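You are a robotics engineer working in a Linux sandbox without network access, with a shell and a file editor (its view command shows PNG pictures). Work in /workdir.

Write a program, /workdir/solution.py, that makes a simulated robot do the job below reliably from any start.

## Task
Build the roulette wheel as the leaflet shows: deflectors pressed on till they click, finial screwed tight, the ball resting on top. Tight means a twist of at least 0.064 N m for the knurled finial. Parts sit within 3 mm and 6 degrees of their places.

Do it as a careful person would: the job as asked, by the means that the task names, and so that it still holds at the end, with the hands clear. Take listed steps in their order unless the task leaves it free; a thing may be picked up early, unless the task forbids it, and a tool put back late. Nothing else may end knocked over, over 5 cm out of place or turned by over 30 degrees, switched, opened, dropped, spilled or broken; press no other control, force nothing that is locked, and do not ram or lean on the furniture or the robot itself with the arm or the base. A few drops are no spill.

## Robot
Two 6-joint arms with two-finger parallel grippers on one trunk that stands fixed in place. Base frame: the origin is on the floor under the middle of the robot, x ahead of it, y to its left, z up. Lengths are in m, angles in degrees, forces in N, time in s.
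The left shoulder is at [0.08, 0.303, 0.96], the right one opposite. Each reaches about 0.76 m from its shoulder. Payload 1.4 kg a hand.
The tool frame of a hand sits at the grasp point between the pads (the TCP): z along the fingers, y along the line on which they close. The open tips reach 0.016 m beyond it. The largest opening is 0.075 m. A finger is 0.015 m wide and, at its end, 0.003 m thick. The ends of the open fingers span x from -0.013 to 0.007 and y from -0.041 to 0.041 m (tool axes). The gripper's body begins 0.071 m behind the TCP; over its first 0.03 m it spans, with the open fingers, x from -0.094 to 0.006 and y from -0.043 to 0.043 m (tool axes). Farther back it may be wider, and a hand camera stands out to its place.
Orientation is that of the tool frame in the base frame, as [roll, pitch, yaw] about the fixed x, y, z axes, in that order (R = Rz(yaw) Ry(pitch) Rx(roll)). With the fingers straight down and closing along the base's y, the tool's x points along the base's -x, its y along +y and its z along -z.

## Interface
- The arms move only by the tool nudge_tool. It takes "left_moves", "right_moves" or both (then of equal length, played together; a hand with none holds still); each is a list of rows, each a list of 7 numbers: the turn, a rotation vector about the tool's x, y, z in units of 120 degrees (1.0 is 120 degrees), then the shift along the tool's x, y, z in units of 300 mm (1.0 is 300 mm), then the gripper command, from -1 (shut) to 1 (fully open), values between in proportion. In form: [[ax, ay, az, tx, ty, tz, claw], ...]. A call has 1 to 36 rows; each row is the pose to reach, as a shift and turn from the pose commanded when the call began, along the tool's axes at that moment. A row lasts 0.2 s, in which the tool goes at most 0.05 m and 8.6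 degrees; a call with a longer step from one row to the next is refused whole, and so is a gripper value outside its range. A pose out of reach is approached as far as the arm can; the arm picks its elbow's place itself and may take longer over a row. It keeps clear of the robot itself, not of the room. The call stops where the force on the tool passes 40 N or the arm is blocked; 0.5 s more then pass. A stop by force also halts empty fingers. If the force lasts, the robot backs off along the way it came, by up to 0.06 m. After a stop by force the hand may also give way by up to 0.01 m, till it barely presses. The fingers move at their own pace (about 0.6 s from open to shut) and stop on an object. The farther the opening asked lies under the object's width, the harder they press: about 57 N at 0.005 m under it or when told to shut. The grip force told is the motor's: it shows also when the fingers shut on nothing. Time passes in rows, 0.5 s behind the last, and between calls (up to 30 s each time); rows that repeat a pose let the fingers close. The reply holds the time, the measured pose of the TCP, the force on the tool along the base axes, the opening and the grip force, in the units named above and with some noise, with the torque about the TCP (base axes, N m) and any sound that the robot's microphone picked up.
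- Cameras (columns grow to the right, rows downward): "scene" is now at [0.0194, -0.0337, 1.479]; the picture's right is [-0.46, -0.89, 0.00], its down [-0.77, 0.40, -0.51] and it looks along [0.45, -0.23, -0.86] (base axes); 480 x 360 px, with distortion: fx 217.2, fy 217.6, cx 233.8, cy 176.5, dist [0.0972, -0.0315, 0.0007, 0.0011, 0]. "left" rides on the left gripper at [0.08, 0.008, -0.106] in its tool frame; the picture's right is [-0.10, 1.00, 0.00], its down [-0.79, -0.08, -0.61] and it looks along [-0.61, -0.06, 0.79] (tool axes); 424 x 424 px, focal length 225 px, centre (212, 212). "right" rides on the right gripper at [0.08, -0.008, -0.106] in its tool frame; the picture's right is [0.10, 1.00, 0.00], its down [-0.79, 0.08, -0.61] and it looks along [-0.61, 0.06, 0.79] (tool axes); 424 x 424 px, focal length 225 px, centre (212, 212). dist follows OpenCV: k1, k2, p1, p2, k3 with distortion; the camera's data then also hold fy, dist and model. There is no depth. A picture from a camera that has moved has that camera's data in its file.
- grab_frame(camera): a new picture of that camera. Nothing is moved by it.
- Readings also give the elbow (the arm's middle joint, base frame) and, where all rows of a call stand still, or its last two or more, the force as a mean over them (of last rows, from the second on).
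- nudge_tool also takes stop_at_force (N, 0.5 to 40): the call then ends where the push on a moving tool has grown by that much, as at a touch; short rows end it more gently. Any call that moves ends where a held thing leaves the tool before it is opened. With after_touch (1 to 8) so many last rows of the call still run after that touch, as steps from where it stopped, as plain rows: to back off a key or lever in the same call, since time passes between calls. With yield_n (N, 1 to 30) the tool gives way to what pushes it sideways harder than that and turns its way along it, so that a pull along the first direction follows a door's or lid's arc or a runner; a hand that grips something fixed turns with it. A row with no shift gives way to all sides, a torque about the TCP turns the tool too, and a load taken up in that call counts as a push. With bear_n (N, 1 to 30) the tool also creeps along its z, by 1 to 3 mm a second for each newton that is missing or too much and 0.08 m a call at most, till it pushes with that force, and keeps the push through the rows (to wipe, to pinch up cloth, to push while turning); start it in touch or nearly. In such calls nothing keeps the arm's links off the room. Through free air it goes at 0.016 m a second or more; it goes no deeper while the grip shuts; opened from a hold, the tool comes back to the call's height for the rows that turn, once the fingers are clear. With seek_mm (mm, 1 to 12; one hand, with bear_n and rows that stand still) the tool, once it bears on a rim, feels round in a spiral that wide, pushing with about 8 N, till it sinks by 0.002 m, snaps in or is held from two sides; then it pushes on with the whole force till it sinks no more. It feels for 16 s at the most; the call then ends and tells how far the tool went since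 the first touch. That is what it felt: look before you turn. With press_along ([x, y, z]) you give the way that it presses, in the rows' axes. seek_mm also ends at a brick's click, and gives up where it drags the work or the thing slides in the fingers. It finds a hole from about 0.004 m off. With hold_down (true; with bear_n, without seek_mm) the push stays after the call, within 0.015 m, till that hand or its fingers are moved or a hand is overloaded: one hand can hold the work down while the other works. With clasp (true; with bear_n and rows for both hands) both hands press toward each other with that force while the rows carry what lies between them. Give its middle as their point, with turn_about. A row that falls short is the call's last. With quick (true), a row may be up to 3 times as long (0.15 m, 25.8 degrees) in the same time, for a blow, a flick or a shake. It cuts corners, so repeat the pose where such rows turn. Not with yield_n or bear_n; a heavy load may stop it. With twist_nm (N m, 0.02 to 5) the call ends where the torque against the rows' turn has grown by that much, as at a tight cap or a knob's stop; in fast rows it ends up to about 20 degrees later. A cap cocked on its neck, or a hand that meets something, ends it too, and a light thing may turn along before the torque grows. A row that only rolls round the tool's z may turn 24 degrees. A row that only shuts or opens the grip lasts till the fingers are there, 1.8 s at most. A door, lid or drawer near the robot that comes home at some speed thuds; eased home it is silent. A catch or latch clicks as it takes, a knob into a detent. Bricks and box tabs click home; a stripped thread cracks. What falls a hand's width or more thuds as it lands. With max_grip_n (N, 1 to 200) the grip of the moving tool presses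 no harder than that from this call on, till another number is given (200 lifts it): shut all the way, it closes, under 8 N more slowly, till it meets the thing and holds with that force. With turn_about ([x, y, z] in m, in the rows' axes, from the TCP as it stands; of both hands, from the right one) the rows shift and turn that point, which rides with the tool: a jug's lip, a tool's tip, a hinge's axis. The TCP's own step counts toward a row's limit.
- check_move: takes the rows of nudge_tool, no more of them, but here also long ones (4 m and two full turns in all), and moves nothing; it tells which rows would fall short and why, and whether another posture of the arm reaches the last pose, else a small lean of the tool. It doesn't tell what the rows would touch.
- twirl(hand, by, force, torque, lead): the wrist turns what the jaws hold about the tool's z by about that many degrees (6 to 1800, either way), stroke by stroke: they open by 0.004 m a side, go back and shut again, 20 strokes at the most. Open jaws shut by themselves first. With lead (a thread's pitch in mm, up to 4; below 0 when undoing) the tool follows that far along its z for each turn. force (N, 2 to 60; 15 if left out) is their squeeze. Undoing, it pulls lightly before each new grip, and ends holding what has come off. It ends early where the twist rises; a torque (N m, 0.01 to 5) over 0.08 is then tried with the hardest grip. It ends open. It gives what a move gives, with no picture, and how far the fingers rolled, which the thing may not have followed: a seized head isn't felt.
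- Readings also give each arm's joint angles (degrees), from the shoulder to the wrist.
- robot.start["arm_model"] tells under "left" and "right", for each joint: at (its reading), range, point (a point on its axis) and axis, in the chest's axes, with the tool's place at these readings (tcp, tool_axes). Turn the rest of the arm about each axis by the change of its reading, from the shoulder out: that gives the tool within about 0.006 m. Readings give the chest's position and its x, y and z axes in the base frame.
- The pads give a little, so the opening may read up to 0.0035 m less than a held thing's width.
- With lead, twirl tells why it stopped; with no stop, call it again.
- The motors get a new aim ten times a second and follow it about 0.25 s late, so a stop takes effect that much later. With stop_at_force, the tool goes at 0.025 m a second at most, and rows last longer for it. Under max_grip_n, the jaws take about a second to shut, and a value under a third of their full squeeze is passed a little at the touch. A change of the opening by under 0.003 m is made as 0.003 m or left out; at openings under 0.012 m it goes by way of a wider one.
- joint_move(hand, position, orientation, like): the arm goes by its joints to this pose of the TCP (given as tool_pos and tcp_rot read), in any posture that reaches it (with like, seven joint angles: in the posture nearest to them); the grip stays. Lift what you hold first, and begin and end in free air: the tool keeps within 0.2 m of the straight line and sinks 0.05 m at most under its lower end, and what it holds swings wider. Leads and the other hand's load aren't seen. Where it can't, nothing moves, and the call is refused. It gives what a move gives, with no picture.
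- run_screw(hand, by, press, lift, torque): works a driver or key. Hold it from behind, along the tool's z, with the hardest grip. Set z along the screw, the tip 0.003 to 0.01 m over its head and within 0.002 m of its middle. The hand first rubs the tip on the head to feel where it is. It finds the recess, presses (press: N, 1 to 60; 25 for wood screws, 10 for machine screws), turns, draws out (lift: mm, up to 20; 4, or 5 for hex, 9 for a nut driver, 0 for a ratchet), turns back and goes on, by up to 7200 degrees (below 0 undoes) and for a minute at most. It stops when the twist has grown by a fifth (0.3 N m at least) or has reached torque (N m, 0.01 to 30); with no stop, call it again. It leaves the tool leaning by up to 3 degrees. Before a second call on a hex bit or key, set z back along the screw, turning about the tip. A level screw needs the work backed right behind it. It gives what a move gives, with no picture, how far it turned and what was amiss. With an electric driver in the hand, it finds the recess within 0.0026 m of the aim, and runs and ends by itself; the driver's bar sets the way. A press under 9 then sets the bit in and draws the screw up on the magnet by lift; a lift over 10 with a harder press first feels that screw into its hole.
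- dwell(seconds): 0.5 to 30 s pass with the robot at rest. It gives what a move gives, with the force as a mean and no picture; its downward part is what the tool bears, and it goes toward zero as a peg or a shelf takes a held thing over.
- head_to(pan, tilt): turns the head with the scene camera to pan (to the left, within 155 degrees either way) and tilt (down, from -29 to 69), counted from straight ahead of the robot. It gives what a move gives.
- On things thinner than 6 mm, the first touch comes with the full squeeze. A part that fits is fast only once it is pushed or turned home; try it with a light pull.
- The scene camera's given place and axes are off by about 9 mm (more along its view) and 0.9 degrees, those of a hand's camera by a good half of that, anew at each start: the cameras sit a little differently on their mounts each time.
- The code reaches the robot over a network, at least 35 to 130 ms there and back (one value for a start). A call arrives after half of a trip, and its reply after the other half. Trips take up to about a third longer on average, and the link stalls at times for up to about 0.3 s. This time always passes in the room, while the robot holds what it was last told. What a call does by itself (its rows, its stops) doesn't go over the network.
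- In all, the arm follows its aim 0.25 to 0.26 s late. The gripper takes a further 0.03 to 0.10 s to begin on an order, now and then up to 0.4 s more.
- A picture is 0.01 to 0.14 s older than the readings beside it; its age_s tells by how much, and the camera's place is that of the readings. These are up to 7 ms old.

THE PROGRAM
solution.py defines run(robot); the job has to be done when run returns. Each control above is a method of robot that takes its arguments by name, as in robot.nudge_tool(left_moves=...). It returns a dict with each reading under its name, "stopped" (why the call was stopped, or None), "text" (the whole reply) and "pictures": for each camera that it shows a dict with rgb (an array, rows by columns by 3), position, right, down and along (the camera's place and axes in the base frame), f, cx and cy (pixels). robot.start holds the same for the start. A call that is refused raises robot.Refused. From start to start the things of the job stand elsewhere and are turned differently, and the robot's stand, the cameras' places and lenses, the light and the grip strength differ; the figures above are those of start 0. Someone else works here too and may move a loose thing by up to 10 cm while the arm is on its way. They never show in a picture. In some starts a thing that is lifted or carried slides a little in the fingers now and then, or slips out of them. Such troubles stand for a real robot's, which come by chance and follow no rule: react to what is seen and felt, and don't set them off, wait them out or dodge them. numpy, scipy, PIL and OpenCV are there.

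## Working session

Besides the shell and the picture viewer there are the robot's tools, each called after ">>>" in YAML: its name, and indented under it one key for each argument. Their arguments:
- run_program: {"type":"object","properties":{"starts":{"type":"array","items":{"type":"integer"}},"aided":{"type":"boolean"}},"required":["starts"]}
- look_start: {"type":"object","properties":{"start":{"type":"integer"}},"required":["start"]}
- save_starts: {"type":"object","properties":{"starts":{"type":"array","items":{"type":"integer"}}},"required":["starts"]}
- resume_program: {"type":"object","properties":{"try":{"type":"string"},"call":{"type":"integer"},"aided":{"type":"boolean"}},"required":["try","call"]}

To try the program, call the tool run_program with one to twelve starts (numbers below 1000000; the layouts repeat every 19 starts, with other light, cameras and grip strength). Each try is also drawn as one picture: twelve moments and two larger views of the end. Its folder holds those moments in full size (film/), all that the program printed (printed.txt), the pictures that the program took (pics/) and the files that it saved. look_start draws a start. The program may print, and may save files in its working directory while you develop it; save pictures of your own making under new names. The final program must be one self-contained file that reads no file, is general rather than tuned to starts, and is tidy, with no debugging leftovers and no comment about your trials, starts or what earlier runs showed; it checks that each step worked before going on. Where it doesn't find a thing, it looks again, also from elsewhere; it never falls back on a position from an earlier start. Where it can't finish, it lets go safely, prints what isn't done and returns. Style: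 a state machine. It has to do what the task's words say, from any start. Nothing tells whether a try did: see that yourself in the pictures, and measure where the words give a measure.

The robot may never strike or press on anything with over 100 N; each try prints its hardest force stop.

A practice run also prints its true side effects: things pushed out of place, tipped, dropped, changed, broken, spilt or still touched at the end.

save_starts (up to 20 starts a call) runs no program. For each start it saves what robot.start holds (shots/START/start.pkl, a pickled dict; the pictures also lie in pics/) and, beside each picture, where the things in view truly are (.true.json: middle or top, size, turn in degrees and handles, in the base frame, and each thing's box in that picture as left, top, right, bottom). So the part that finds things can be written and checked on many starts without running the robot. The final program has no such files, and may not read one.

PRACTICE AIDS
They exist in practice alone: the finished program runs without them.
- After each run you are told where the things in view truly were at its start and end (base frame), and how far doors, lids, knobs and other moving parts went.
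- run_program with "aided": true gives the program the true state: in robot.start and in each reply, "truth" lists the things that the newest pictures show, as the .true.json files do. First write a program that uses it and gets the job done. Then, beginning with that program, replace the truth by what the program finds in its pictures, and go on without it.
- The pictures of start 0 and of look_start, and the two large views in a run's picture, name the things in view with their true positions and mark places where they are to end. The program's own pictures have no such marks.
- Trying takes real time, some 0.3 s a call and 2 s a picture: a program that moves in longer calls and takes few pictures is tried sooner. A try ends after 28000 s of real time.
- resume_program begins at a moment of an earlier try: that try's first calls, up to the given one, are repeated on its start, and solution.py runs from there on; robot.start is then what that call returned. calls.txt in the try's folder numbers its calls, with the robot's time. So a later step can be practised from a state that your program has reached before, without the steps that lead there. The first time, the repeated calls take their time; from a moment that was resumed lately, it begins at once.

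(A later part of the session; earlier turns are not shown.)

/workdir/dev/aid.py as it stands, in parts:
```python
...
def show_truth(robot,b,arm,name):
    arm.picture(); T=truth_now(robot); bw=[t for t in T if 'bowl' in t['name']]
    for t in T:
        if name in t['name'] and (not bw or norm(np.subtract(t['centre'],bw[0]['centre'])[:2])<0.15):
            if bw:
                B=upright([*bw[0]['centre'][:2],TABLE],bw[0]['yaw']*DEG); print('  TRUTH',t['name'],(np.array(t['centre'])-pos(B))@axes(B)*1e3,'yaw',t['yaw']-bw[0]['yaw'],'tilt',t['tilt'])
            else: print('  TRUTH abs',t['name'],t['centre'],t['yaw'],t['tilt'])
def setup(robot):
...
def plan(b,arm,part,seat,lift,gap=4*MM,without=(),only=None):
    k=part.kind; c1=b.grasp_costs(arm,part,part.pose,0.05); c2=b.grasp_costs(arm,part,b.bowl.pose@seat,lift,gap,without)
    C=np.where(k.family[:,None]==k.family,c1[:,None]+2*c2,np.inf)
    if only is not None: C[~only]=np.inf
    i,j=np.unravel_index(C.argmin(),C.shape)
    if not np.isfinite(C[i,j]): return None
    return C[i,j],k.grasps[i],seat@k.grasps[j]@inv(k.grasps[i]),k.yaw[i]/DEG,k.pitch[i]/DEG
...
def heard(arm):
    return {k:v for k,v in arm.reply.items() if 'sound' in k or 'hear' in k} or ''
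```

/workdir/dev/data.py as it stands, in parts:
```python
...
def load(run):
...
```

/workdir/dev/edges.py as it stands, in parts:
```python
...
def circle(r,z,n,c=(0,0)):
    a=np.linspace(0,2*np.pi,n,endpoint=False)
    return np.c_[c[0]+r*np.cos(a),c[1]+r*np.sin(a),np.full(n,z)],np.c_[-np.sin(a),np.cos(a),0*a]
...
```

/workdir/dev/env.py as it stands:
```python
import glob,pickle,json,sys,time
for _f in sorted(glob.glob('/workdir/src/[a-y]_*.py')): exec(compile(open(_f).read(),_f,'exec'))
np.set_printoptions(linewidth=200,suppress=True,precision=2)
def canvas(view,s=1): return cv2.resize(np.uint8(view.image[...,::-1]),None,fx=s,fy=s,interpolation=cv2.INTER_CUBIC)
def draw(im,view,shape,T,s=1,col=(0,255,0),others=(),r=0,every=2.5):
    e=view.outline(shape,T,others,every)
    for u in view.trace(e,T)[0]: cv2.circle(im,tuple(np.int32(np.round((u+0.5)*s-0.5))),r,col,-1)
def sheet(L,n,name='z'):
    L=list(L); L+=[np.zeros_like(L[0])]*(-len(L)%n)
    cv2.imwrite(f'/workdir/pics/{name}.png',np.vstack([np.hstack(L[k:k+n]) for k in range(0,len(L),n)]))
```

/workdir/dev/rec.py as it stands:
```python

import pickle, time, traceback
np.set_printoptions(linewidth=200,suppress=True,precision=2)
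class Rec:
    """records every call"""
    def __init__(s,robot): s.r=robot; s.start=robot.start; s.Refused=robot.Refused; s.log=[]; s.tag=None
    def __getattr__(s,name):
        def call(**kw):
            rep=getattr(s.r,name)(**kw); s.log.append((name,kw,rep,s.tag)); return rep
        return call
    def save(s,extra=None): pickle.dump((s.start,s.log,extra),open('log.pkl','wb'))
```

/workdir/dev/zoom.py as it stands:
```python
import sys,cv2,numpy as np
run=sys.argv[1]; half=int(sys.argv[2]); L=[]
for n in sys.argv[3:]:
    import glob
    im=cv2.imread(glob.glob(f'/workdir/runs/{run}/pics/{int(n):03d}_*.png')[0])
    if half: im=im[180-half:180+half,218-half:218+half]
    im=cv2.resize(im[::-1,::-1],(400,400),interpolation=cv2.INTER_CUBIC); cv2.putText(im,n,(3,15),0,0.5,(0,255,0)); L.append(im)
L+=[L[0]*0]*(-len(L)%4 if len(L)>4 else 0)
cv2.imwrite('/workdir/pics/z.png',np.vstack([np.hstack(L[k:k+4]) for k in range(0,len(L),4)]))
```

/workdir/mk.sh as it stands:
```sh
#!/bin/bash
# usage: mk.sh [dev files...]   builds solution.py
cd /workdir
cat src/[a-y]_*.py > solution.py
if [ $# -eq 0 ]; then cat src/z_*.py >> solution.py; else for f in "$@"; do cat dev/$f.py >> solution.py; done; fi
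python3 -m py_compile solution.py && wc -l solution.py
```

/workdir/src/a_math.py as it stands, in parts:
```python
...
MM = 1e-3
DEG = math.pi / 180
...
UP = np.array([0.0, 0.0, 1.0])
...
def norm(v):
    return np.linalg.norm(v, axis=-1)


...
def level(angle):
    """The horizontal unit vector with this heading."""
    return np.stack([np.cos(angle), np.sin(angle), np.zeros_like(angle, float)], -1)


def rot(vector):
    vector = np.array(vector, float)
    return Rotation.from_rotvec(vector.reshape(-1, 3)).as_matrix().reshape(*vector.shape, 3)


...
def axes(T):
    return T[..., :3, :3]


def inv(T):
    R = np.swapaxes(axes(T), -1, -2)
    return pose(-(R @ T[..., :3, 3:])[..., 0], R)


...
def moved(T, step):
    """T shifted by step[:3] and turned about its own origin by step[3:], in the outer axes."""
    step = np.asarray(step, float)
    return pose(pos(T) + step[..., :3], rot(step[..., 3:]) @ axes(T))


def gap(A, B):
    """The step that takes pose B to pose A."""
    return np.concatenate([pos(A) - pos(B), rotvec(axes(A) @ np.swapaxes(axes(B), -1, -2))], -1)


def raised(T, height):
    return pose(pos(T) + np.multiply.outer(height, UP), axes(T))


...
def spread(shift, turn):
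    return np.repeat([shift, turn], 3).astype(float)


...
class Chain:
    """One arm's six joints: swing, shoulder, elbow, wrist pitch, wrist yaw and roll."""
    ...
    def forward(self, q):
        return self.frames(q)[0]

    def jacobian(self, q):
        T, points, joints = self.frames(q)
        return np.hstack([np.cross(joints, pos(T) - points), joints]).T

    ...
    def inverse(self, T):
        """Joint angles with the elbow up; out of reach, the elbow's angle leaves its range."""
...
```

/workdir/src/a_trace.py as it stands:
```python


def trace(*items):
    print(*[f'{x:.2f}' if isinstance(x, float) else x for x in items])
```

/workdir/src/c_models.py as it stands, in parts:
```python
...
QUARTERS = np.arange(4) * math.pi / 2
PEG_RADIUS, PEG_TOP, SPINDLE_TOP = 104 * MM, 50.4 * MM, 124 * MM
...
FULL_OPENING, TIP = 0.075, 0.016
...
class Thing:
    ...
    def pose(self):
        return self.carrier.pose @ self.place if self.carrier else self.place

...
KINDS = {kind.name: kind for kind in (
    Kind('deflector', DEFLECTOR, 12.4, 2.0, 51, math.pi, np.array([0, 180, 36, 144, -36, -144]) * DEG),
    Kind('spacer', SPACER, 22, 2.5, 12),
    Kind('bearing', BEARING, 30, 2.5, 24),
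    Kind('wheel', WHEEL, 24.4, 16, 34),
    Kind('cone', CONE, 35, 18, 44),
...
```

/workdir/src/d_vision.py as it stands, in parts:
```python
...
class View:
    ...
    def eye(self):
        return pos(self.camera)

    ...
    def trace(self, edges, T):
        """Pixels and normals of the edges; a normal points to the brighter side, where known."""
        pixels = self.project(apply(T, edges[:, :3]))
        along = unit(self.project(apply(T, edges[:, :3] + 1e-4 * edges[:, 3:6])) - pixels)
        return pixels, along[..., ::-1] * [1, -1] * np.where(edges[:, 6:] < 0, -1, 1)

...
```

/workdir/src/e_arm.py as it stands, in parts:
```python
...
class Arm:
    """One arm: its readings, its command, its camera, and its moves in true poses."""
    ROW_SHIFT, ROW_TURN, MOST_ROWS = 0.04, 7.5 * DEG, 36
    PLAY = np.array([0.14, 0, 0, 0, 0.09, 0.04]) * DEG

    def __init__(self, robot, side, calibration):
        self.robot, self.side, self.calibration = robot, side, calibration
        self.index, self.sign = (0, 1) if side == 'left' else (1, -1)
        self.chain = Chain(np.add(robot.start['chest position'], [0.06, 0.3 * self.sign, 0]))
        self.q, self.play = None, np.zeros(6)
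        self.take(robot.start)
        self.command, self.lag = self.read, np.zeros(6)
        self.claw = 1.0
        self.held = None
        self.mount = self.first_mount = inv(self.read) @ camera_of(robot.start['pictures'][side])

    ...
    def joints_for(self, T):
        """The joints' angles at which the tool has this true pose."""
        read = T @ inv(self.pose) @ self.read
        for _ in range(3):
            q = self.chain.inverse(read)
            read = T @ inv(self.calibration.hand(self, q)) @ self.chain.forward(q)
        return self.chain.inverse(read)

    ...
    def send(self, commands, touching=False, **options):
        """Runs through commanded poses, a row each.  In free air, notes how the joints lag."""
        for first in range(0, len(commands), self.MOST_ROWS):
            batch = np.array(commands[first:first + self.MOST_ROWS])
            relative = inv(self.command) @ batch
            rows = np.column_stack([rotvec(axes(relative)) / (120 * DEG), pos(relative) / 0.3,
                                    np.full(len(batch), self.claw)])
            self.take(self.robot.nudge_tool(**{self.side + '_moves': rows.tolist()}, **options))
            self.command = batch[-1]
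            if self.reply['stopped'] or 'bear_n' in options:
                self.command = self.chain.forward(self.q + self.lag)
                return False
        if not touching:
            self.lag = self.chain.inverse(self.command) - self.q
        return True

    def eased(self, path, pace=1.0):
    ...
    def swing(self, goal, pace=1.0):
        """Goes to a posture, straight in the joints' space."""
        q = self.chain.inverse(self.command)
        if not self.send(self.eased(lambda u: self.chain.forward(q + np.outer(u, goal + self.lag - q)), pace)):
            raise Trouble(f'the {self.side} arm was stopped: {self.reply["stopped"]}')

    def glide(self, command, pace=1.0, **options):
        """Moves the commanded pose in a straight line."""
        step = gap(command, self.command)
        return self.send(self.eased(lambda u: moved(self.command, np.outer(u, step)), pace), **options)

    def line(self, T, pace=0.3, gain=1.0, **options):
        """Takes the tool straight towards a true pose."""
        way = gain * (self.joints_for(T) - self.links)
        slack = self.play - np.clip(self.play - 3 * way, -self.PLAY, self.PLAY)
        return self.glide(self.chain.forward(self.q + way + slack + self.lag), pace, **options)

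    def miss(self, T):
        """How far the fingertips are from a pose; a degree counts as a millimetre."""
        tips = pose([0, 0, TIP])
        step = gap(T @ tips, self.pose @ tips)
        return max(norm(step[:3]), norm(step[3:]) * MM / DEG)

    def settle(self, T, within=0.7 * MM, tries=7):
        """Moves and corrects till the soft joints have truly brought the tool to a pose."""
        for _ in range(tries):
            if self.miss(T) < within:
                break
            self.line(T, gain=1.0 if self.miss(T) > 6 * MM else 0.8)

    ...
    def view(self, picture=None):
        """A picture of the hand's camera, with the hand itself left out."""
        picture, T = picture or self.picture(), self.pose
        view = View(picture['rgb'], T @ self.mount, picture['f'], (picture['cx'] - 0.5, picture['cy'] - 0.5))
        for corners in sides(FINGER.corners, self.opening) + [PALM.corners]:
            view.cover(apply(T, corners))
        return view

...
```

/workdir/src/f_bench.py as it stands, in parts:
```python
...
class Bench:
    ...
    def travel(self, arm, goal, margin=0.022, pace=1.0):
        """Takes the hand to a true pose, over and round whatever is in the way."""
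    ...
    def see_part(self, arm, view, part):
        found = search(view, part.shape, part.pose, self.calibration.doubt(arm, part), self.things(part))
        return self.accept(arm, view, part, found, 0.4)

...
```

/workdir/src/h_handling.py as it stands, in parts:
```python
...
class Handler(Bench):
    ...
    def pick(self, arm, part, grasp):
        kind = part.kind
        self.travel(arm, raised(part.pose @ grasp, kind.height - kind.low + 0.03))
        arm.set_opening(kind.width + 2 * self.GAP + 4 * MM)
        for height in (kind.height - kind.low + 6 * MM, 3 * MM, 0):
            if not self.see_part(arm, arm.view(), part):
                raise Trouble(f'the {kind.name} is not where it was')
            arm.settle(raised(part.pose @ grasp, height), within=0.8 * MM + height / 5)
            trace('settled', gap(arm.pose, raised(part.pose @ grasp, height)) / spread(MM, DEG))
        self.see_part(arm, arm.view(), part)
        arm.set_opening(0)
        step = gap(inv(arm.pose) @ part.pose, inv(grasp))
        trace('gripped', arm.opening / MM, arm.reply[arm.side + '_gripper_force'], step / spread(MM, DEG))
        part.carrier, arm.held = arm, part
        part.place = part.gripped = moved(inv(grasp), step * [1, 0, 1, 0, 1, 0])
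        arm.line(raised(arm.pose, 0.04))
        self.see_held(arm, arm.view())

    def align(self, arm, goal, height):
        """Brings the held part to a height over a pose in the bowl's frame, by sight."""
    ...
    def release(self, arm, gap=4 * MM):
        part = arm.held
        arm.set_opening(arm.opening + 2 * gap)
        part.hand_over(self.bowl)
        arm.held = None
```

>>> run_program:
  starts: [4,9]
  aided: true

```text
start 4: the program ran to its end; ended at 210 s after 226 calls; force stops 0; side effects: none; picture: runs/015_start4/film.png
truly, at the start (base frame, m): roulette bowl middle [0.363, -0.339, 0.797], turned -93.0 degrees; white spacer middle [0.286, -0.638, 0.741], turned -160.0 degrees; ball bearing middle [0.267, -0.579, 0.74], turned -45.0 degrees; numbered wheel middle [0.463, -0.694, 0.752], turned -60.0 degrees; wooden cone middle [0.464, -0.06, 0.749], turned -73.0 degrees; brass turret middle [0.315, -0.086, 0.747], turned -178.0 degrees; cross handle middle [0.594, -0.045, 0.74], turned 119.0 degrees; red collar middle [0.44, 0.036, 0.738], turned -97.0 degrees; roulette ball middle [0.295, -0.522, 0.753], turned -90.0 degrees; knurled finial middle [0.497, -0.157, 0.747], turned -26.0 degrees; diamond deflector middle [0.39, 0.034, 0.74], turned -121.0 degrees; diamond deflector middle [0.365, -0.117, 0.74], turned -111.0 degrees; diamond deflector middle [0.353, 0.169, 0.74], turned 51.0 degrees; diamond deflector middle [0.406, 0.092, 0.74], turned 135.0 degrees; ball stand middle [0.295, -0.522, 0.741], turned -90.0 degrees; brown chip carrier middle [0.506, 0.72, 0.87], turned -60.0 degrees
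truly, at the end (base frame, m): roulette bowl middle [0.363, -0.339, 0.797], turned -93.0 degrees; white spacer middle [0.286, -0.638, 0.741], turned -160.0 degrees; ball bearing middle [0.267, -0.579, 0.74], turned -45.0 degrees; numbered wheel middle [0.463, -0.694, 0.752], turned -60.0 degrees; wooden cone middle [0.464, -0.06, 0.749], turned -73.0 degrees; brass turret middle [0.315, -0.086, 0.747], turned -178.0 degrees; cross handle middle [0.594, -0.045, 0.74], turned 119.0 degrees; red collar middle [0.44, 0.036, 0.738], turned -97.0 degrees; knurled finial middle [0.497, -0.157, 0.747], turned -26.0 degrees; diamond deflector middle [0.39, 0.034, 0.74], turned -121.0 degrees; diamond deflector middle [0.353, 0.169, 0.74], turned 51.0 degrees; diamond deflector middle [0.406, 0.092, 0.74], turned 135.0 degrees; roulette leaflet middle [0.698, -0.339, 0.868], turned -84.0 degrees

start 9: the program ran to its end; ended at 206 s after 226 calls; force stops 0; side effects: none; picture: runs/015_start9/film.png
truly, at the start (base frame, m): roulette bowl middle [0.446, -0.32, 0.797], turned -87.0 degrees; white spacer middle [0.433, -0.596, 0.741], turned 105.0 degrees; ball bearing middle [0.305, -0.555, 0.74], turned 125.0 degrees; numbered wheel middle [0.601, -0.649, 0.752], turned 105.0 degrees; wooden cone middle [0.438, -0.068, 0.756], turned 70.0 degrees; brass turret middle [0.601, -0.092, 0.747], turned 179.0 degrees; cross handle middle [0.502, -0.121, 0.74], turned -92.0 degrees; red collar middle [0.509, -0.027, 0.738], turned -147.0 degrees; roulette ball middle [0.386, -0.509, 0.753], turned -88.0 degrees; knurled finial middle [0.316, -0.062, 0.747], turned 155.0 degrees; diamond deflector middle [0.607, -0.033, 0.74], turned -48.0 degrees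; diamond deflector middle [0.406, -0.123, 0.74], turned -66.0 degrees; diamond deflector middle [0.423, 0.034, 0.74], turned -105.0 degrees; ball stand middle [0.386, -0.509, 0.741], turned -88.0 degrees
truly, at the end (base frame, m): roulette bowl middle [0.446, -0.32, 0.797], turned -87.0 degrees; ball bearing middle [0.305, -0.555, 0.74], turned 125.0 degrees; wooden cone middle [0.438, -0.068, 0.756], turned 70.0 degrees; brass turret middle [0.601, -0.092, 0.747], turned 179.0 degrees; cross handle middle [0.502, -0.121, 0.74], turned -92.0 degrees; red collar middle [0.509, -0.027, 0.738], turned -147.0 degrees; knurled finial middle [0.316, -0.062, 0.747], turned 155.0 degrees; diamond deflector middle [0.607, -0.033, 0.74], turned -48.0 degrees; diamond deflector middle [0.406, -0.123, 0.74], turned -66.0 degrees; diamond deflector middle [0.423, 0.034, 0.74], turned -105.0 degrees; roulette leaflet middle [0.743, -0.311, 0.868], turned -90.0 degrees
```

```bash
cd /workdir; cat > dev/t11.py <<'E'
exec(open('/workdir/dev/env.py').read())
from scipy.optimize import least_squares
P=[]
for run in ('015_start4','015_start9'):
    O=pickle.load(open(f'/workdir/runs/{run}/fr.pkl','rb'))
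    for part in (O[:110],O[110:]):
        c=np.array([o[0] for o in part])/DEG; q=np.array([o[1] for o in part])/DEG
        row=[]; s=''
        for j in range(6):
            def res(x): return (np.clip(q[:-1,j],c[1:,j]-x[0]-x[1],c[1:,j]-x[0]+x[1])-q[1:,j])
            r=least_squares(res,[np.mean(c[:,j]-q[:,j]),0.2]); s+=' | c%.2f f%.2f e%.2f'%(*r.x,r.fun.std())
            im=np.full((260,260,3),255,np.uint8); pts=np.column_stack([(q[:,j]-c[:,j].mean()+r.x[0])*35+130,130-(c[:,j]-q[:,j]-r.x[0])*140])
            cv2.polylines(im,[np.int32(pts)],False,(150,150,150)); [cv2.circle(im,tuple(np.int32(p)),2,(255,0,0) if k%2 else (0,0,255),-1) for k,p in enumerate(pts)]; cv2.rectangle(im,(0,0),(259,259),(0,0,0)); P.append(im)
        print(run,s)
sheet(P,6)
E
python3 dev/t11.py
```

```text
015_start4  | c-0.06 f0.17 e0.10 | c-0.20 f0.30 e0.12 | c-1.31 f0.21 e0.16 | c1.54 f0.19 e0.18 | c-0.02 f0.17 e0.09 | c-0.03 f0.16 e0.11
015_start4  | c0.01 f0.17 e0.10 | c0.08 f0.43 e0.16 | c-1.67 f0.17 e0.30 | c1.59 f0.21 e0.23 | c0.01 f0.20 e0.11 | c0.04 f0.24 e0.13
015_start9  | c0.00 f0.12 e0.10 | c-0.22 f0.30 e0.12 | c-1.66 f0.22 e0.14 | c1.92 f0.17 e0.13 | c0.02 f0.17 e0.12 | c-0.00 f0.17 e0.12
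015_start9  | c0.03 f0.12 e0.08 | c-0.01 f0.34 e0.14 | c-1.89 f0.25 e0.27 | c1.91 f0.16 e0.22 | c0.01 f0.20 e0.11 | c0.03 f0.22 e0.12
```

View /workdir/pics/z.png

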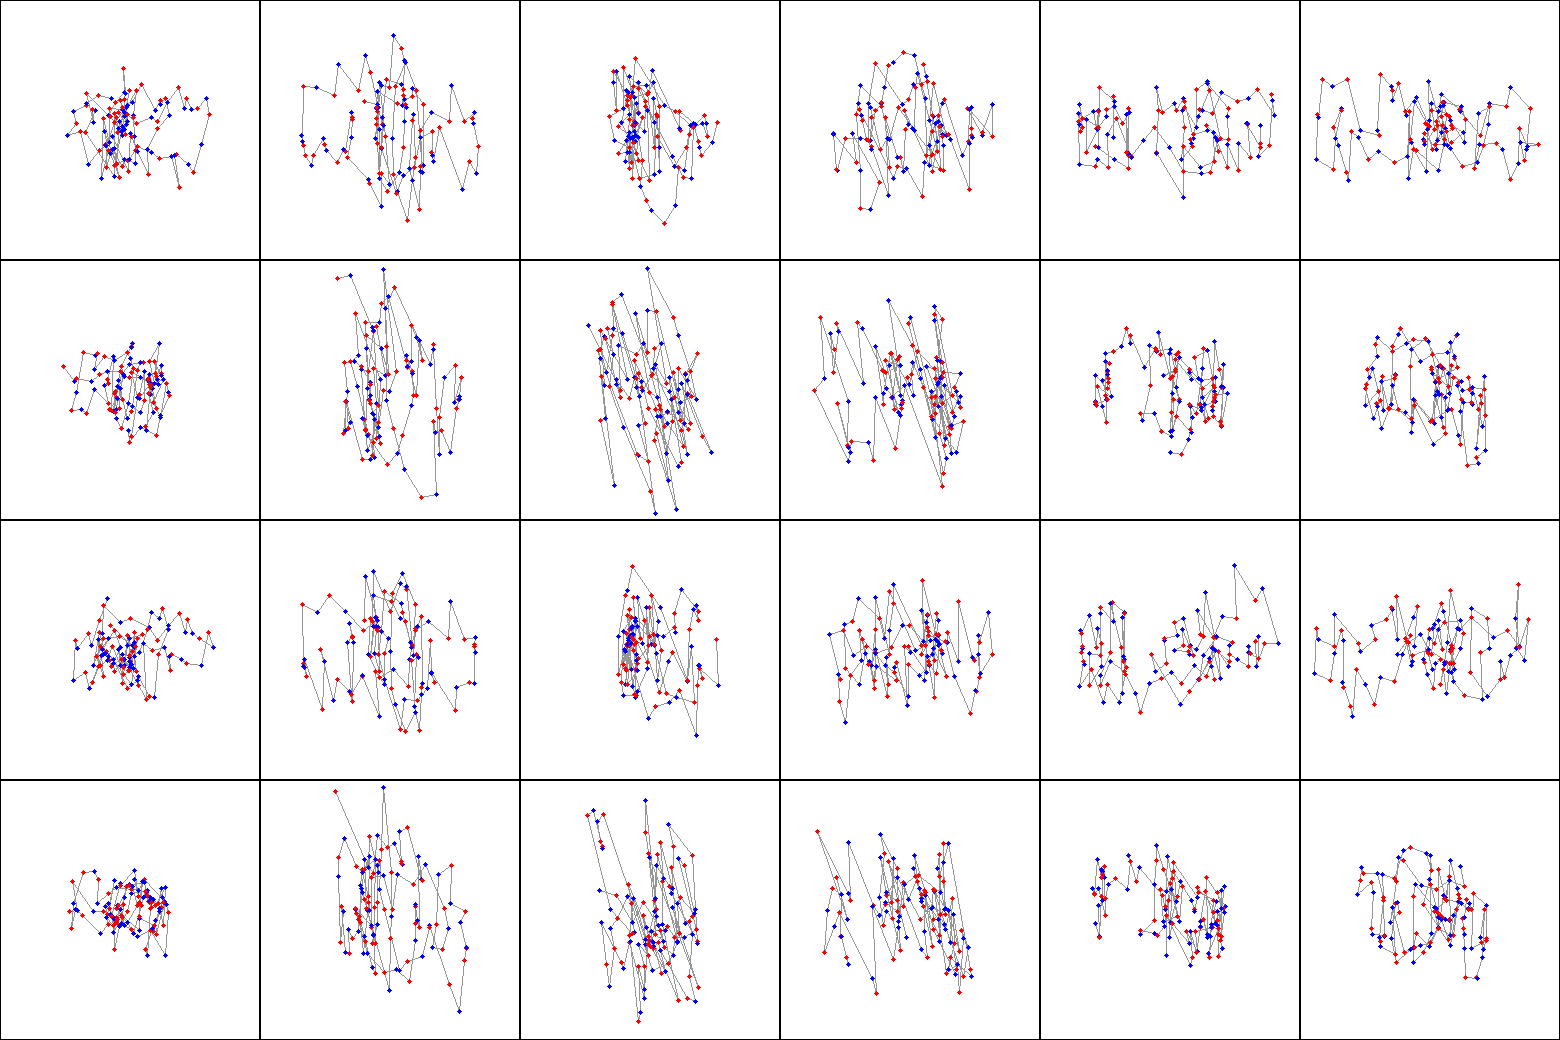

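```bash
cd /workdir; cat > dev/t12.py <<'E'
exec(open('/workdir/dev/env.py').read())
from scipy.optimize import least_squares
ch=Chain([0.06,-0.3,0.96])
for run in ('015_start4','015_start9'):
    O=pickle.load(open(f'/workdir/runs/{run}/fr.pkl','rb'))
    for part in (O[:110],O[110:]):
        c=np.array([o[0] for o in part]); q=np.array([o[1] for o in part]); J=ch.jacobian(q.mean(0)); U=spread(MM,DEG)
        Rr=np.kron(np.eye(2),rot(-q[:,0].mean()*UP)); J=Rr@J
        def res(x): return (np.clip(q[:-1],c[1:]-x[:6]-x[6:],c[1:]-x[:6]+x[6:])-q[1:])@J.T/U
        r=least_squares(lambda x:(res(x)*[1,1,1,3,3,3]).ravel(),np.r_[(c-q).mean(0),[0.003]*6]); e=res(r.x)
        print(run,'f',r.x[6:]/DEG,'res',e.std(0),'ac',np.array([np.corrcoef(e[1:,k],e[:-1,k])[0,1] for k in range(6)]),np.array([np.corrcoef(e[3:,k],e[:-3,k])[0,1] for k in range(6)]))
        d=np.diff(c,axis=0); print('   carry-lag res',((np.diff(q,axis=0)-d)@J.T/U).std(0),' step',(d@J.T/U).std(0))
        # linear regression of dq on (dc, previous lag)
        lag=(c-q)[:-1]-(c-q).mean(0); dq=np.diff(q,axis=0)
        E=[]
        for j in range(6):
            X=np.column_stack([d[:,j],lag[:,j]]); w=np.linalg.lstsq(X,dq[:,j],rcond=None)[0]; E.append(dq[:,j]-X@w); print('   ',w,end='')
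        print('  lin res',(np.array(E).T@J.T/U).std(0))
E
python3 dev/t12.py
```

```text
015_start4 f [0.18 0.28 0.18 0.16 0.17 0.15] res [0.49 0.55 0.59 0.09 0.16 0.13] ac [ 0.08 -0.05  0.19 -0.17  0.09 -0.02] [-0.03  0.13  0.06  0.04  0.12 -0.18]
   carry-lag res [0.94 0.76 1.05 0.16 0.26 0.2 ]  step [1.55 1.74 1.75 0.26 0.42 0.38]
    [0.67 0.43]    [0.42 0.43]    [0.62 0.48]    [0.62 0.53]    [0.6  0.65]    [0.62 0.65]  lin res [0.49 0.51 0.61 0.1  0.15 0.12]
015_start4 f [0.16 0.37 0.16 0.12 0.17 0.22] res [0.61 0.66 1.01 0.11 0.18 0.15] ac [ 0.06  0.17  0.08  0.09 -0.18  0.06] [0.21 0.16 0.02 0.11 0.06 0.07]
   carry-lag res [0.81 0.94 1.6  0.15 0.28 0.21]  step [1.4  2.06 2.11 0.23 0.4  0.37]
    [0.68 0.32]    [0.3  0.43]    [0.95 0.48]    [0.64 0.6 ]    [0.6  0.36]    [0.57 0.45]  lin res [0.53 0.55 0.92 0.1  0.16 0.13]
015_start9 f [0.12 0.26 0.2  0.15 0.15 0.18] res [0.56 0.56 0.5  0.12 0.16 0.12] ac [ 0.03  0.15  0.11  0.12 -0.06 -0.14] [-0.08 -0.18 -0.05  0.11 -0.06  0.06]
   carry-lag res [0.97 0.7  1.03 0.16 0.28 0.21]  step [1.55 1.74 1.76 0.26 0.42 0.38]
    [0.7  0.54]    [0.42 0.51]    [0.49 0.58]    [0.55 0.7 ]    [0.6  0.54]    [0.6  0.53]  lin res [0.51 0.5  0.59 0.11 0.16 0.12]
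015_start9 f [0.12 0.34 0.21 0.12 0.16 0.21] res [0.59 0.57 0.83 0.11 0.16 0.13] ac [-0.02 -0.01  0.02  0.11 -0.14  0.13] [ 0.04 -0.05  0.32  0.05 -0.06  0.05]
   carry-lag res [0.83 0.86 1.49 0.16 0.29 0.19]  step [1.4  2.06 2.11 0.23 0.4  0.37]
    [0.72 0.54]    [0.35 0.46]    [0.8  0.36]    [0.65 0.6 ]    [0.62 0.42]    [0.59 0.42]  lin res [0.51 0.51 0.88 0.12 0.16 0.12]
```

```bash
cd /workdir; python3 - <<'E'
s=open('src/e_arm.py').read()
s=s.replace('''    PLAY = np.array([0.14, 0, 0, 0, 0.09, 0.04]) * DEG
''','''    PLAY = np.array([0.14, 0, 0, 0, 0.09, 0.04]) * DEG
    DEAD = PLAY + np.array([0.14, 0.32, 0.18, 0.14, 0.16, 0.18]) * DEG
''')
s=s.replace("self.command, self.lag = self.read, np.zeros(6)","self.command, self.sag, self.taken_up = self.read, np.zeros(6), np.zeros(6)")
s=s.replace('''            self.command = batch[-1]
            if self.reply['stopped'] or 'bear_n' in options:
                self.command = self.chain.forward(self.q + self.lag)
                return False
        if not touching:
            self.lag = self.chain.inverse(self.command) - self.q
        return True
''','''            for turn in np.diff(self.chain.inverse(np.array([self.command, *batch])), axis=0):
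                self.taken_up = np.clip(self.taken_up + turn, -self.DEAD, self.DEAD)
            self.command = batch[-1]
            if self.reply['stopped'] or 'bear_n' in options:
                self.command = self.chain.forward(self.links + self.sag + self.taken_up)
                return False
        if not touching:
            self.sag += 0.7 * (self.chain.inverse(self.command) - self.links - self.taken_up - self.sag)
        return True
''')
s=s.replace("In free air, notes how the joints lag.","In free air, notes how the joints sag.")
s=s.replace("goal + self.lag - q","goal + self.sag - q")
s=s.replace('''    def line(self, T, pace=0.3, gain=1.0, **options):
        """Takes the tool straight towards a true pose."""
        way = gain * (self.joints_for(T) - self.links)
        slack = self.play - np.clip(self.play - 3 * way, -self.PLAY, self.PLAY)
        return self.glide(self.chain.forward(self.q + way + slack + self.lag), pace, **options)
''','''    def line(self, T, pace=0.3, **options):
        """Takes the tool straight to a true pose, taking up each joint's friction and play."""
        goal = self.joints_for(T)
        take_up = np.clip(self.taken_up + 3 * (goal - self.links), -self.DEAD, self.DEAD)
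        return self.glide(self.chain.forward(goal + self.sag + take_up), pace, **options)
''')
s=s.replace("self.line(T, gain=1.0 if self.miss(T) > 6 * MM else 0.8)","self.line(T)")
open('src/e_arm.py','w').write(s)
s=open('src/c_models.py').read()
s=s.replace("12.4, 2.0, 51,","12.4, 2.0, 50.2,")
open('src/c_models.py','w').write(s)
E
cat > dev/x4.py <<'E'

def run(robot):
    robot=Rec(robot)
    try:
        b=setup(robot); arm=b.arms[0]
        done=[]
        for peg,off in zip(QUARTERS,[(0,0),(1.5,0),(0,2.5),(-2.5,-2)]):
            seat=pose(PEG_RADIUS*level(peg)+KINDS['deflector'].seat*UP)
            P=[(plan(b,arm,p,seat,0.05,3*MM),p) for p in b.parts if p.kind.name=='deflector' and p not in done]
            (c,g,goal,y,pi),part=min([p for p in P if p[0]],key=lambda p:p[0][0]); done.append(part); trace('PLAN',c,y,pi)
            b.pick(arm,part,g)
            b.travel(arm,raised(b.bowl.pose@goal@inv(part.place),0.04))
            g2=moved(goal,np.r_[off,0,0,0,0]*MM)
            for h in (20,12,8): b.align(arm,g2,h*MM)
            T=b.bowl.pose@goal@inv(part.place); t0=arm.reply['clock']
            arm.send([arm.command]*10,bear_n=20,seek_mm=5,press_along=list(-UP@axes(arm.pose)))
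            trace('SEEK',off,gap(arm.pose,T)/spread(MM,DEG),arm.force,arm.reply['stopped'],heard(arm),arm.reply['clock']-t0,[l for l in arm.reply['text'].split('\n') if ': [' not in l and '_gripper' not in l])
            show_truth(robot,b,arm,'defl')
            arm.send([arm.command]*2,touching=True); trace('REST',gap(arm.pose,T)/spread(MM,DEG),arm.force)
            b.release(arm,3*MM); trace('OPEN',gap(arm.pose,T)/spread(MM,DEG),arm.force); arm.line(raised(T,0.04)); trace('UP',gap(arm.pose,T)/spread(MM,DEG),arm.force)
    except Exception: traceback.print_exc()
    show_truth(robot,b,arm,'defl')
    print('cpu',time.process_time())
    robot.save()
E
./mk.sh rec aid x4
```

```text
1249 solution.py
```

>>> run_program:
  starts: [4]
  aided: true

```text
start 4: the program ran to its end; ended at 205 s after 149 calls; force stops 0; side effects: none; picture: runs/016_start4/film.png
truly, at the start (base frame, m): roulette bowl middle [0.363, -0.339, 0.797], turned -93.0 degrees; white spacer middle [0.286, -0.638, 0.741], turned -160.0 degrees; ball bearing middle [0.267, -0.579, 0.74], turned -45.0 degrees; numbered wheel middle [0.463, -0.694, 0.752], turned -60.0 degrees; wooden cone middle [0.464, -0.06, 0.749], turned -73.0 degrees; brass turret middle [0.315, -0.086, 0.747], turned -178.0 degrees; cross handle middle [0.594, -0.045, 0.74], turned 119.0 degrees; red collar middle [0.44, 0.036, 0.738], turned -97.0 degrees; roulette ball middle [0.295, -0.522, 0.753], turned -90.0 degrees; knurled finial middle [0.497, -0.157, 0.747], turned -26.0 degrees; diamond deflector middle [0.39, 0.034, 0.74], turned -121.0 degrees; diamond deflector middle [0.365, -0.117, 0.74], turned -111.0 degrees; diamond deflector middle [0.353, 0.169, 0.74], turned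 51.0 degrees; diamond deflector middle [0.406, 0.092, 0.74], turned 135.0 degrees; ball stand middle [0.295, -0.522, 0.741], turned -90.0 degrees; brown chip carrier middle [0.506, 0.72, 0.87], turned -60.0 degrees
truly, at the end (base frame, m): roulette bowl middle [0.363, -0.339, 0.797], turned -93.0 degrees; white spacer middle [0.286, -0.638, 0.741], turned -160.0 degrees; ball bearing middle [0.267, -0.579, 0.74], turned -45.0 degrees; numbered wheel middle [0.463, -0.694, 0.752], turned -60.0 degrees; wooden cone middle [0.464, -0.06, 0.749], turned -73.0 degrees; cross handle middle [0.594, -0.045, 0.74], turned 119.0 degrees; red collar middle [0.44, 0.036, 0.738], turned -97.0 degrees; knurled finial middle [0.497, -0.157, 0.747], turned -26.0 degrees; diamond deflector middle [0.475, -0.351, 0.79], turned 42.0 degrees; diamond deflector middle [0.353, 0.169, 0.74], turned 51.0 degrees; diamond deflector middle [0.378, -0.238, 0.789], turned -94.0 degrees
45  55.  ] yaw 182.0 tilt 0
REST [ 1.77 -3.46  5.86  0.97  1.2  -0.  ] [-1.3 -0.9 10.2]
OPEN [ 0.32 -2.83  6.42  1.15  1.46  0.05] [-1.2 -0.5 -0.4]
UP [ 5.92 -4.24 16.05 -0.53 -1.28 -0.36] [ 2.3 -0.1 -1.2]
PLAN 0.74 180.00 0.00
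see deflector 0.70 95 1.60 [ 2.04  0.65 -0.78 -1.05  0.01  0.97]
settled [-1.51 -2.37 -1.79 -0.6  -0.02 -0.33]
see deflector 0.67 110 3.67 [ 1.28 -0.55 -2.57 -0.96  0.39 -1.37]
settled [-0.3   0.29 -0.84  0.04 -0.03  0.23]
see deflector 0.72 121 3.49 [-0.    0.48  2.22 -0.16 -0.71  0.05]
settled [-0.32 -0.49 -0.83 -0.19  0.07  0.11]
see deflector 0.76 127 2.31 [-1.69  1.25  2.56 -0.03 -0.31 -0.03]
gripped 11.60 54.00 [ 1.33  0.1  -1.19 -0.16  0.18 -0.11]
held 0.83 50 [ 0.39  0.25  0.29 -0.    0.46 -1.44]
held 0.76 51 [ 0.41  0.17  0.04  0.02  0.71 -0.76]
see bowl 1.32 92 3.06 [-0.81  0.14 -0.86 -0.16  0.27 -0.1 ]
aligned 20.00 [ 0.39  0.38 -0.97 -0.07  0.12 -0.05]
held 0.70 51 [ 0.45  0.14  0.12 -0.01  0.92 -0.48]
see bowl 1.23 94 3.37 [-0.15  0.32  0.17 -0.32  0.04  0.  ]
aligned 12.00 [ 0.39  0.37 -0.82  0.05  0.1   0.16]
held 0.68 52 [ 0.48  0.07 -0.01  0.04  0.53 -0.62]
see bowl 1.28 83 2.14 [-0.1  -0.32  0.24 -0.23 -0.   -0.  ]
aligned 8.00 [-0.03 -0.67  0.26  0.02  0.1  -0.22]
SEEK (0, 2.5) [ 3.85 -2.03  6.83  0.32  1.35  0.02] [-0.8  3.6 10.6] None  17.70 ['clock: 184.1']
  TRUTH diamond deflector [  6.07 113.47  55.  ] yaw 135.0 tilt 82
  TRUTH diamond deflector [104.07   1.45  55.  ] yaw 182.0 tilt 0
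  TRUTH diamond deflector [-104.28    2.55   61.  ] yaw 0.0 tilt 2
REST [ 3.91 -2.03  6.82  0.33  1.35  0.  ] [-1.6  3.9 10.6]
OPEN [ 6.69 -5.61 -1.5   0.36  0.63  0.  ] [-0.4  2.3  3.6]
UP [ 3.27 -9.69 28.21 -0.17 -1.65  0.09] [ 0.3  0.2 -0.6]
PLAN 1.38 0.00 20.00
see deflector 0.65 104 1.16 [0.99 0.11 1.69 0.61 0.28 1.17]
settled [-0.34  0.01  0.66 -0.13 -0.04  0.19]
see deflector 0.62 107 2.25 [-0.05  0.55 -0.78  0.97  0.61  0.07]
settled [-1.17 -1.47 -2.7  -0.33  0.17  0.21]
see deflector 0.36 106 2.39 [ 0.63  1.62 -0.81 -0.1   0.4  -1.08]
Traceback (most recent call last):
  File "solution.py", line 1236, in run
    b.pick(arm,part,g)
    ~~~~~~^^^^^^^^^^^^
  File "solution.py", line 1154, in pick
    raise Trouble(f'the {kind.name} is not where it was')
<run_path>.Trouble: the deflector is not where it was
  TRUTH diamond deflector [  6.12 112.47  55.  ] yaw 135.0 tilt 82
  TRUTH diamond deflector [104.07   1.45  55.  ] yaw 182.0 tilt 0
  TRUTH diamond deflector [-101.65    9.69   54.  ] yaw -1.0 tilt 27
cpu 11.541621896
```

```bash
cd /workdir; grep -E "^(PLAN|SEEK|REST|OPEN|UP|gripped|aligned 8|Trace|Trouble)" runs/016_start4/printed.txt | cut -c1-420
```

```text
PLAN 0.21 -144.00 0.00
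gripped 13.80 53.90 [-0.31  0.34 -0.4  -0.13 -0.23  0.1 ]
aligned 8.00 [-0.18  0.67 -0.1  -0.12 -0.03 -0.02]
SEEK (0, 0) [-0.78  1.02  2.2  -0.18 -0.15 -0.02] [-0.4 -1.  -2.7] stopped in row 10 (right hand): it sank and bears again, or is held from two sides; the commanded pose is now the measured one {'heard': 'snap'} 3.20 ['clock: 63.8', 'heard: snap', 'stopped in row 10 (right hand): it sank and bears again, or is held from two sides; the commanded pose is now the measured one']
REST [-0.47  0.88  2.08 -0.2  -0.19 -0.05] [-0.4  0.3  0.3]
OPEN [-0.43  0.85  2.08 -0.2  -0.19 -0.05] [ 0.  -0.8  0.7]
UP [ 0.61  0.44 37.88  0.16  0.1   0.24] [-0.7  0.8 -0.6]
PLAN 0.37 -144.00 0.00
gripped 13.80 54.60 [ 0.34  0.66  0.06 -0.18 -0.11 -0.26]
aligned 8.00 [ 0.21 -0.42  0.31 -0.04 -0.08 -0.05]
SEEK (1.5, 0) [ 1.78 -3.46  5.95  0.71  1.39  0.09] [-0.4 -0.3  9.4] None  17.60 ['clock: 123.2']
REST [ 1.77 -3.46  5.86  0.97  1.2  -0.  ] [-1.3 -0.9 10.2]
OPEN [ 0.32 -2.83  6.42  1.15  1.46  0.05] [-1.2 -0.5 -0.4]
UP [ 5.92 -4.24 16.05 -0.53 -1.28 -0.36] [ 2.3 -0.1 -1.2]
PLAN 0.74 180.00 0.00
gripped 11.60 54.00 [ 1.33  0.1  -1.19 -0.16  0.18 -0.11]
aligned 8.00 [-0.03 -0.67  0.26  0.02  0.1  -0.22]
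SEEK (0, 2.5) [ 3.85 -2.03  6.83  0.32  1.35  0.02] [-0.8  3.6 10.6] None  17.70 ['clock: 184.1']
REST [ 3.91 -2.03  6.82  0.33  1.35  0.  ] [-1.6  3.9 10.6]
OPEN [ 6.69 -5.61 -1.5   0.36  0.63  0.  ] [-0.4  2.3  3.6]
UP [ 3.27 -9.69 28.21 -0.17 -1.65  0.09] [ 0.3  0.2 -0.6]
PLAN 1.38 0.00 20.00
Traceback (most recent call last):
```

```bash
cd /workdir; cat > dev/t13.py <<'E'
exec(open('/workdir/dev/env.py').read())
st,log,_=pickle.load(open(f'/workdir/runs/{sys.argv[1]}/log.pkl','rb')); side=sys.argv[4] if len(sys.argv)>4 else 'right'
for k,(n,kw,r,tag) in enumerate(log):
    if int(sys.argv[2])<=k<=int(sys.argv[3]):
        if n=='nudge_tool' and side+'_moves' in kw:
            row=np.array(kw[side+'_moves'][-1]); print(k,len(kw[side+'_moves']),row[3:6]*300,row[:3]*120,np.array(r[side+'_tool_pos'])*1e3,np.delete(r[side+'_joint angles'],2),r[side+'_force'],r[side+'_gripper_width'],r['stopped'] or '',r.get('heard',''),[l for l in r['text'].split('\n') if ': ' not in l])
        else: print(k,n)
E
python3 dev/t13.py 016_start4 160 200
```

```text
(no output)
```

```bash
cd /workdir; python3 dev/t13.py 016_start4 130 150 | cut -c1-200
```

```text
130 2 [0. 0. 0.] [0. 0. 0.] [ 374.4 -234.5  807. ] [ 18.1  27.5 111.9  43.9  87.8 -71. ] [-1.6, 3.9, 10.6] 0.0116   []
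131 2 [0. 0. 0.] [0. 0. 0.] [ 377.4 -238.5  798.7] [ 17.4  28.2 112.9  41.4  88.1 -71.7] [-0.4, 2.3, 3.6] 0.0183   []
132 7 [ -1.35   9.43 -35.66] [ 1.98  0.18 -0.05] [ 373.9 -241.1  828.3] [ 17.8  22.2 114.1  44.1  89.4 -71.6] [0.3, 0.2, -0.6] 0.0175   []
133 1 [  4.88   4.67 -24.43] [ 0.09 -0.11  0.03] [ 365.7 -245.4  850.7] [ 17.5  18.3 113.7  48.8  89.4 -72. ] [0.3, 0.4, -0.8] 0.0175   []
134 15 [-389.74   36.18   27.13] [  5.99 -16.31  34.2 ] [337.9 141.1 832.4] [57.9 57.4 52.6 53.  91.1  3. ] [-0.7, -1.7, 0.0] 0.0175   []
135 5 [-8.97 -2.16 38.68] [-0.35 -1.26  0.36] [350.6 159.9 798. ] [57.8 64.5 47.  49.7 91.1  3.1] [1.6, 2.2, -0.1] 0.0175   []
136 2 [0. 0. 0.] [0. 0. 0.] [350.2 160.1 797.8] [57.8 64.7 46.8 49.9 90.9  3.1] [0.7, 0.7, 0.3] 0.0305   []
137 grab_frame
138 6 [ 0.56 -4.48 26.25] [-0.66 -0.07 -0.79] [356.9 163.8 773.3] [57.3 69.  43.8 48.5 90.2  2. ] [-0.9, -2.2, -0.3] 0.0305   []
139 grab_frame
140 5 [ 3.41 -0.17 13.64] [-0.11  0.32  0.58] [359.6 164.9 762.1] [57.  70.4 43.7 47.  90.   2.1] [1.0, 3.2, 0.8] 0.0305   []
141 1 [-1.86  6.24 -4.47] [ 0.1  -0.53 -0.63] [356.6 166.2 761.9] [57.4 70.4 43.6 47.2 90.1  2.3] [1.1, 2.1, 0.3] 0.0305   []
142 1 [ 0.48 -0.02  0.56] [ 0.19 -0.05 -0.58] [355.7 166.5 761.5] [57.6 70.4 43.6 47.2 90.4  2.2] [0.3, -0.2, 0.2] 0.0305   []
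143 1 [ 0.3  -0.71  0.24] [-0.05 -0.05  0.07] [355.7 166.5 761.6] [57.6 70.4 43.6 47.2 90.4  2.2] [0.2, 0.6, -0.4] 0.0305   []
144 1 [ 0.35 -0.74  0.3 ] [-0.05 -0.05  0.09] [356.  166.5 761.5] [57.5 70.5 43.6 47.2 90.4  2.1] [-0.2, 0.7, 0.0] 0.0305   []
145 1 [0.48 0.12 0.18] [-0.4  -0.03  0.1 ] [355.  164.1 757.9] [57.4 69.8 45.7 45.9 89.9  2. ] [4.1, 5.0, -1.6] 0.0305   []
146 1 [-1.88 -2.43 -3.49] [ 0.71 -0.24  0.67] [355.8 162.6 758.3] [57.3 69.8 45.6 46.2 90.3  2.1] [-2.6, -2.9, 0.0] 0.0305   []
147 grab_frame
148 grab_frame
```

```bash
cd /workdir; ls runs/016_start4/pics/*right.png | tail -4; python3 dev/zoom.py 016_start4 80 $(ls runs/016_start4/pics/*right.png | tail -4 | sed 's/.*\/0*\([0-9]*\)_right.png/\1/')
```

```text
runs/016_start4/pics/161_right.png
runs/016_start4/pics/163_right.png
runs/016_start4/pics/171_right.png
runs/016_start4/pics/172_right.png
```

View /workdir/pics/z.png

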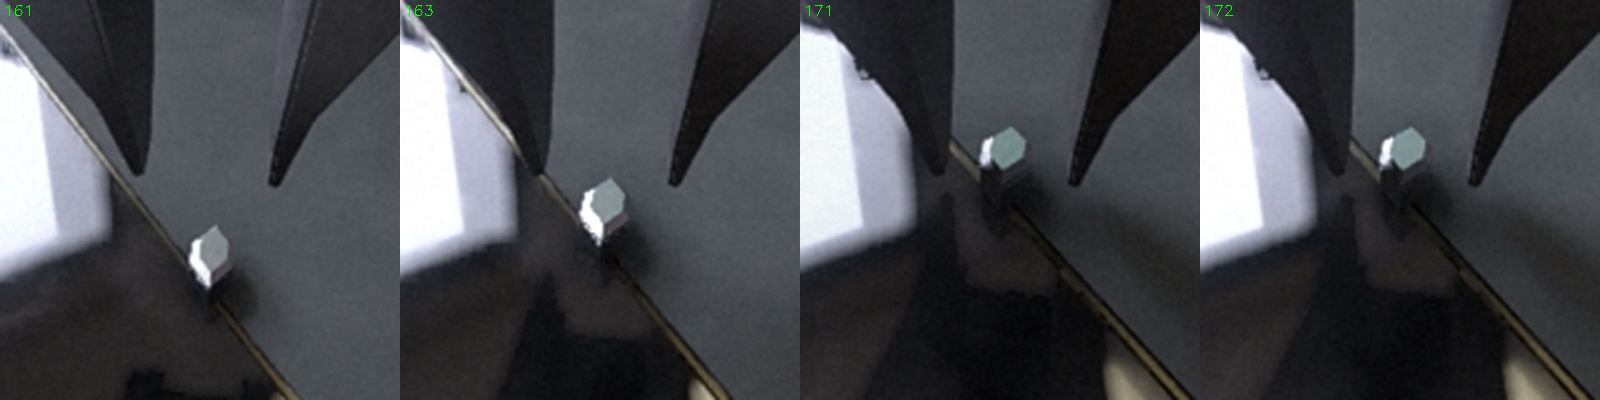

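```bash
cd /workdir; python3 - <<'E'
s=open('src/e_arm.py').read()
s=s.replace('''            if self.reply['stopped'] or 'bear_n' in options:
                self.command = self.chain.forward(self.links + self.sag + self.taken_up)
                return False
''','''            if self.reply['stopped']:
                self.command = self.read
                return False
''')
s=s.replace('''        """How far the fingertips are from a pose; a degree counts as a millimetre."""
        tips = pose([0, 0, TIP])
        step = gap(T @ tips, self.pose @ tips)
        return max(norm(step[:3]), norm(step[3:]) * MM / DEG)
''','''        """How far the fingertips are from a pose; height counts less, a degree as a millimetre."""
        tips = pose([0, 0, TIP])
        step = gap(T @ tips, self.pose @ tips)
        return max(norm(step[:2]), abs(step[2]) / 1.5, norm(step[3:] * [1, 1, 0.5]) * 0.7 * MM / DEG)
''')
open('src/e_arm.py','w').write(s)
s=open('src/h_handling.py').read()
s=s.replace('''            if not self.see_part(arm, arm.view(), part):
                raise''','''            if not self.see_part(arm, arm.view(), part) and height > 3 * MM:
                raise''')
open('src/h_handling.py','w').write(s)
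E
cat > dev/x4.py <<'E'

def off(b,arm,goal): return gap(arm.held.pose,b.bowl.pose@goal)/spread(MM,DEG)
def hand(b,arm,goal,h): return raised(b.bowl.pose@goal@inv(arm.held.place),h)
def run(robot):
    robot=Rec(robot)
    try:
        b=setup(robot); arm=b.arms[0]
        done=[]
        for peg in QUARTERS:
            seat=pose(PEG_RADIUS*level(peg)+KINDS['deflector'].seat*UP)
            P=[(plan(b,arm,p,seat,0.05,3*MM),p) for p in b.parts if p.kind.name=='deflector' and p not in done]
            if not P: break
            (c,g,goal,y,pi),part=min([p for p in P if p[0]],key=lambda p:p[0][0]); done.append(part); trace('PLAN',c,y,pi)
            b.pick(arm,part,g)
            b.travel(arm,hand(b,arm,goal,0.04))
            for h in (20,12): b.align(arm,goal,h*MM)
            for attempt in range(8):
                b.align(arm,goal,7.5*MM)
                arm.line(hand(b,arm,goal,1*MM),touching=True); o=off(b,arm,goal); trace('TOUCH',o,arm.force)
                snap=False
                if norm(o[:2])<1.8:
                    for d in range(10,90,10):
                        arm.line(hand(b,arm,goal,-d*MM),touching=True); snap=bool(heard(arm)); trace('PRESS',d,off(b,arm,goal),arm.force,heard(arm))
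                        if snap or arm.force[2]>22: break
                if snap: break
                arm.line(hand(b,arm,goal,9*MM))
            arm.line(hand(b,arm,goal,0),touching=True); T=hand(b,arm,goal,0.04)
            b.release(arm,3*MM); arm.line(T)
        show_truth(robot,b,arm,'defl')
        for name in ('spacer','bearing','wheel','cone','turret','cross','collar'):
            part=[p for p in b.parts if p.kind.name==name][0]; k=part.kind; seat=pose(k.seat*UP); top=SPINDLE_TOP-k.seat
            free=max(0,0.058-TIP-k.low-k.seat)
            c,g,goal,y,pi=plan(b,arm,part,raised(seat,free),top-free+0.02); goal=raised(goal,-free); trace('PLAN',name,c,y,pi)
            b.pick(arm,part,g)
            b.travel(arm,hand(b,arm,goal,top+0.03))
            for h in (12,3): b.align(arm,goal,top+h*MM)
            for h in [top-6*MM,top-16*MM]+list(np.linspace(top-26*MM,free,4) if top>0.03 else [0]):
                arm.line(hand(b,arm,goal,h),touching=True); trace('DOWN',h/MM,off(b,arm,goal),arm.force,heard(arm))
            T=hand(b,arm,goal,top+0.02); b.release(arm); trace('OPEN',heard(arm)); part.place=goal; arm.line(T); show_truth(robot,b,arm,name)
    except Exception: traceback.print_exc()
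    print('cpu',time.process_time())
    robot.save()
E
./mk.sh rec aid x4; cat > dev/g.sh <<'E'
#!/bin/bash
d=$(ls -d /workdir/runs/* | tail -1); [ -n "$2" ] && d=$(ls -d /workdir/runs/*$2 | tail -1)
grep -E "$1" $d/printed.txt | cut -c1-${W:-170}
E
chmod +x dev/g.sh; sed -i 's/^def trace(\*items):/def trace(*items):/' src/a_trace.py; cat >> dev/rec.py <<'E'
import atexit
E
python3 - <<'E'
s=open('/workdir/dev/x4.py').read().replace("    robot.save()","    robot.save(); print(' '*1600)")
open('/workdir/dev/x4.py','w').write(s)
E
./mk.sh rec aid x4
```

```text
1267 solution.py
1268 solution.py
```

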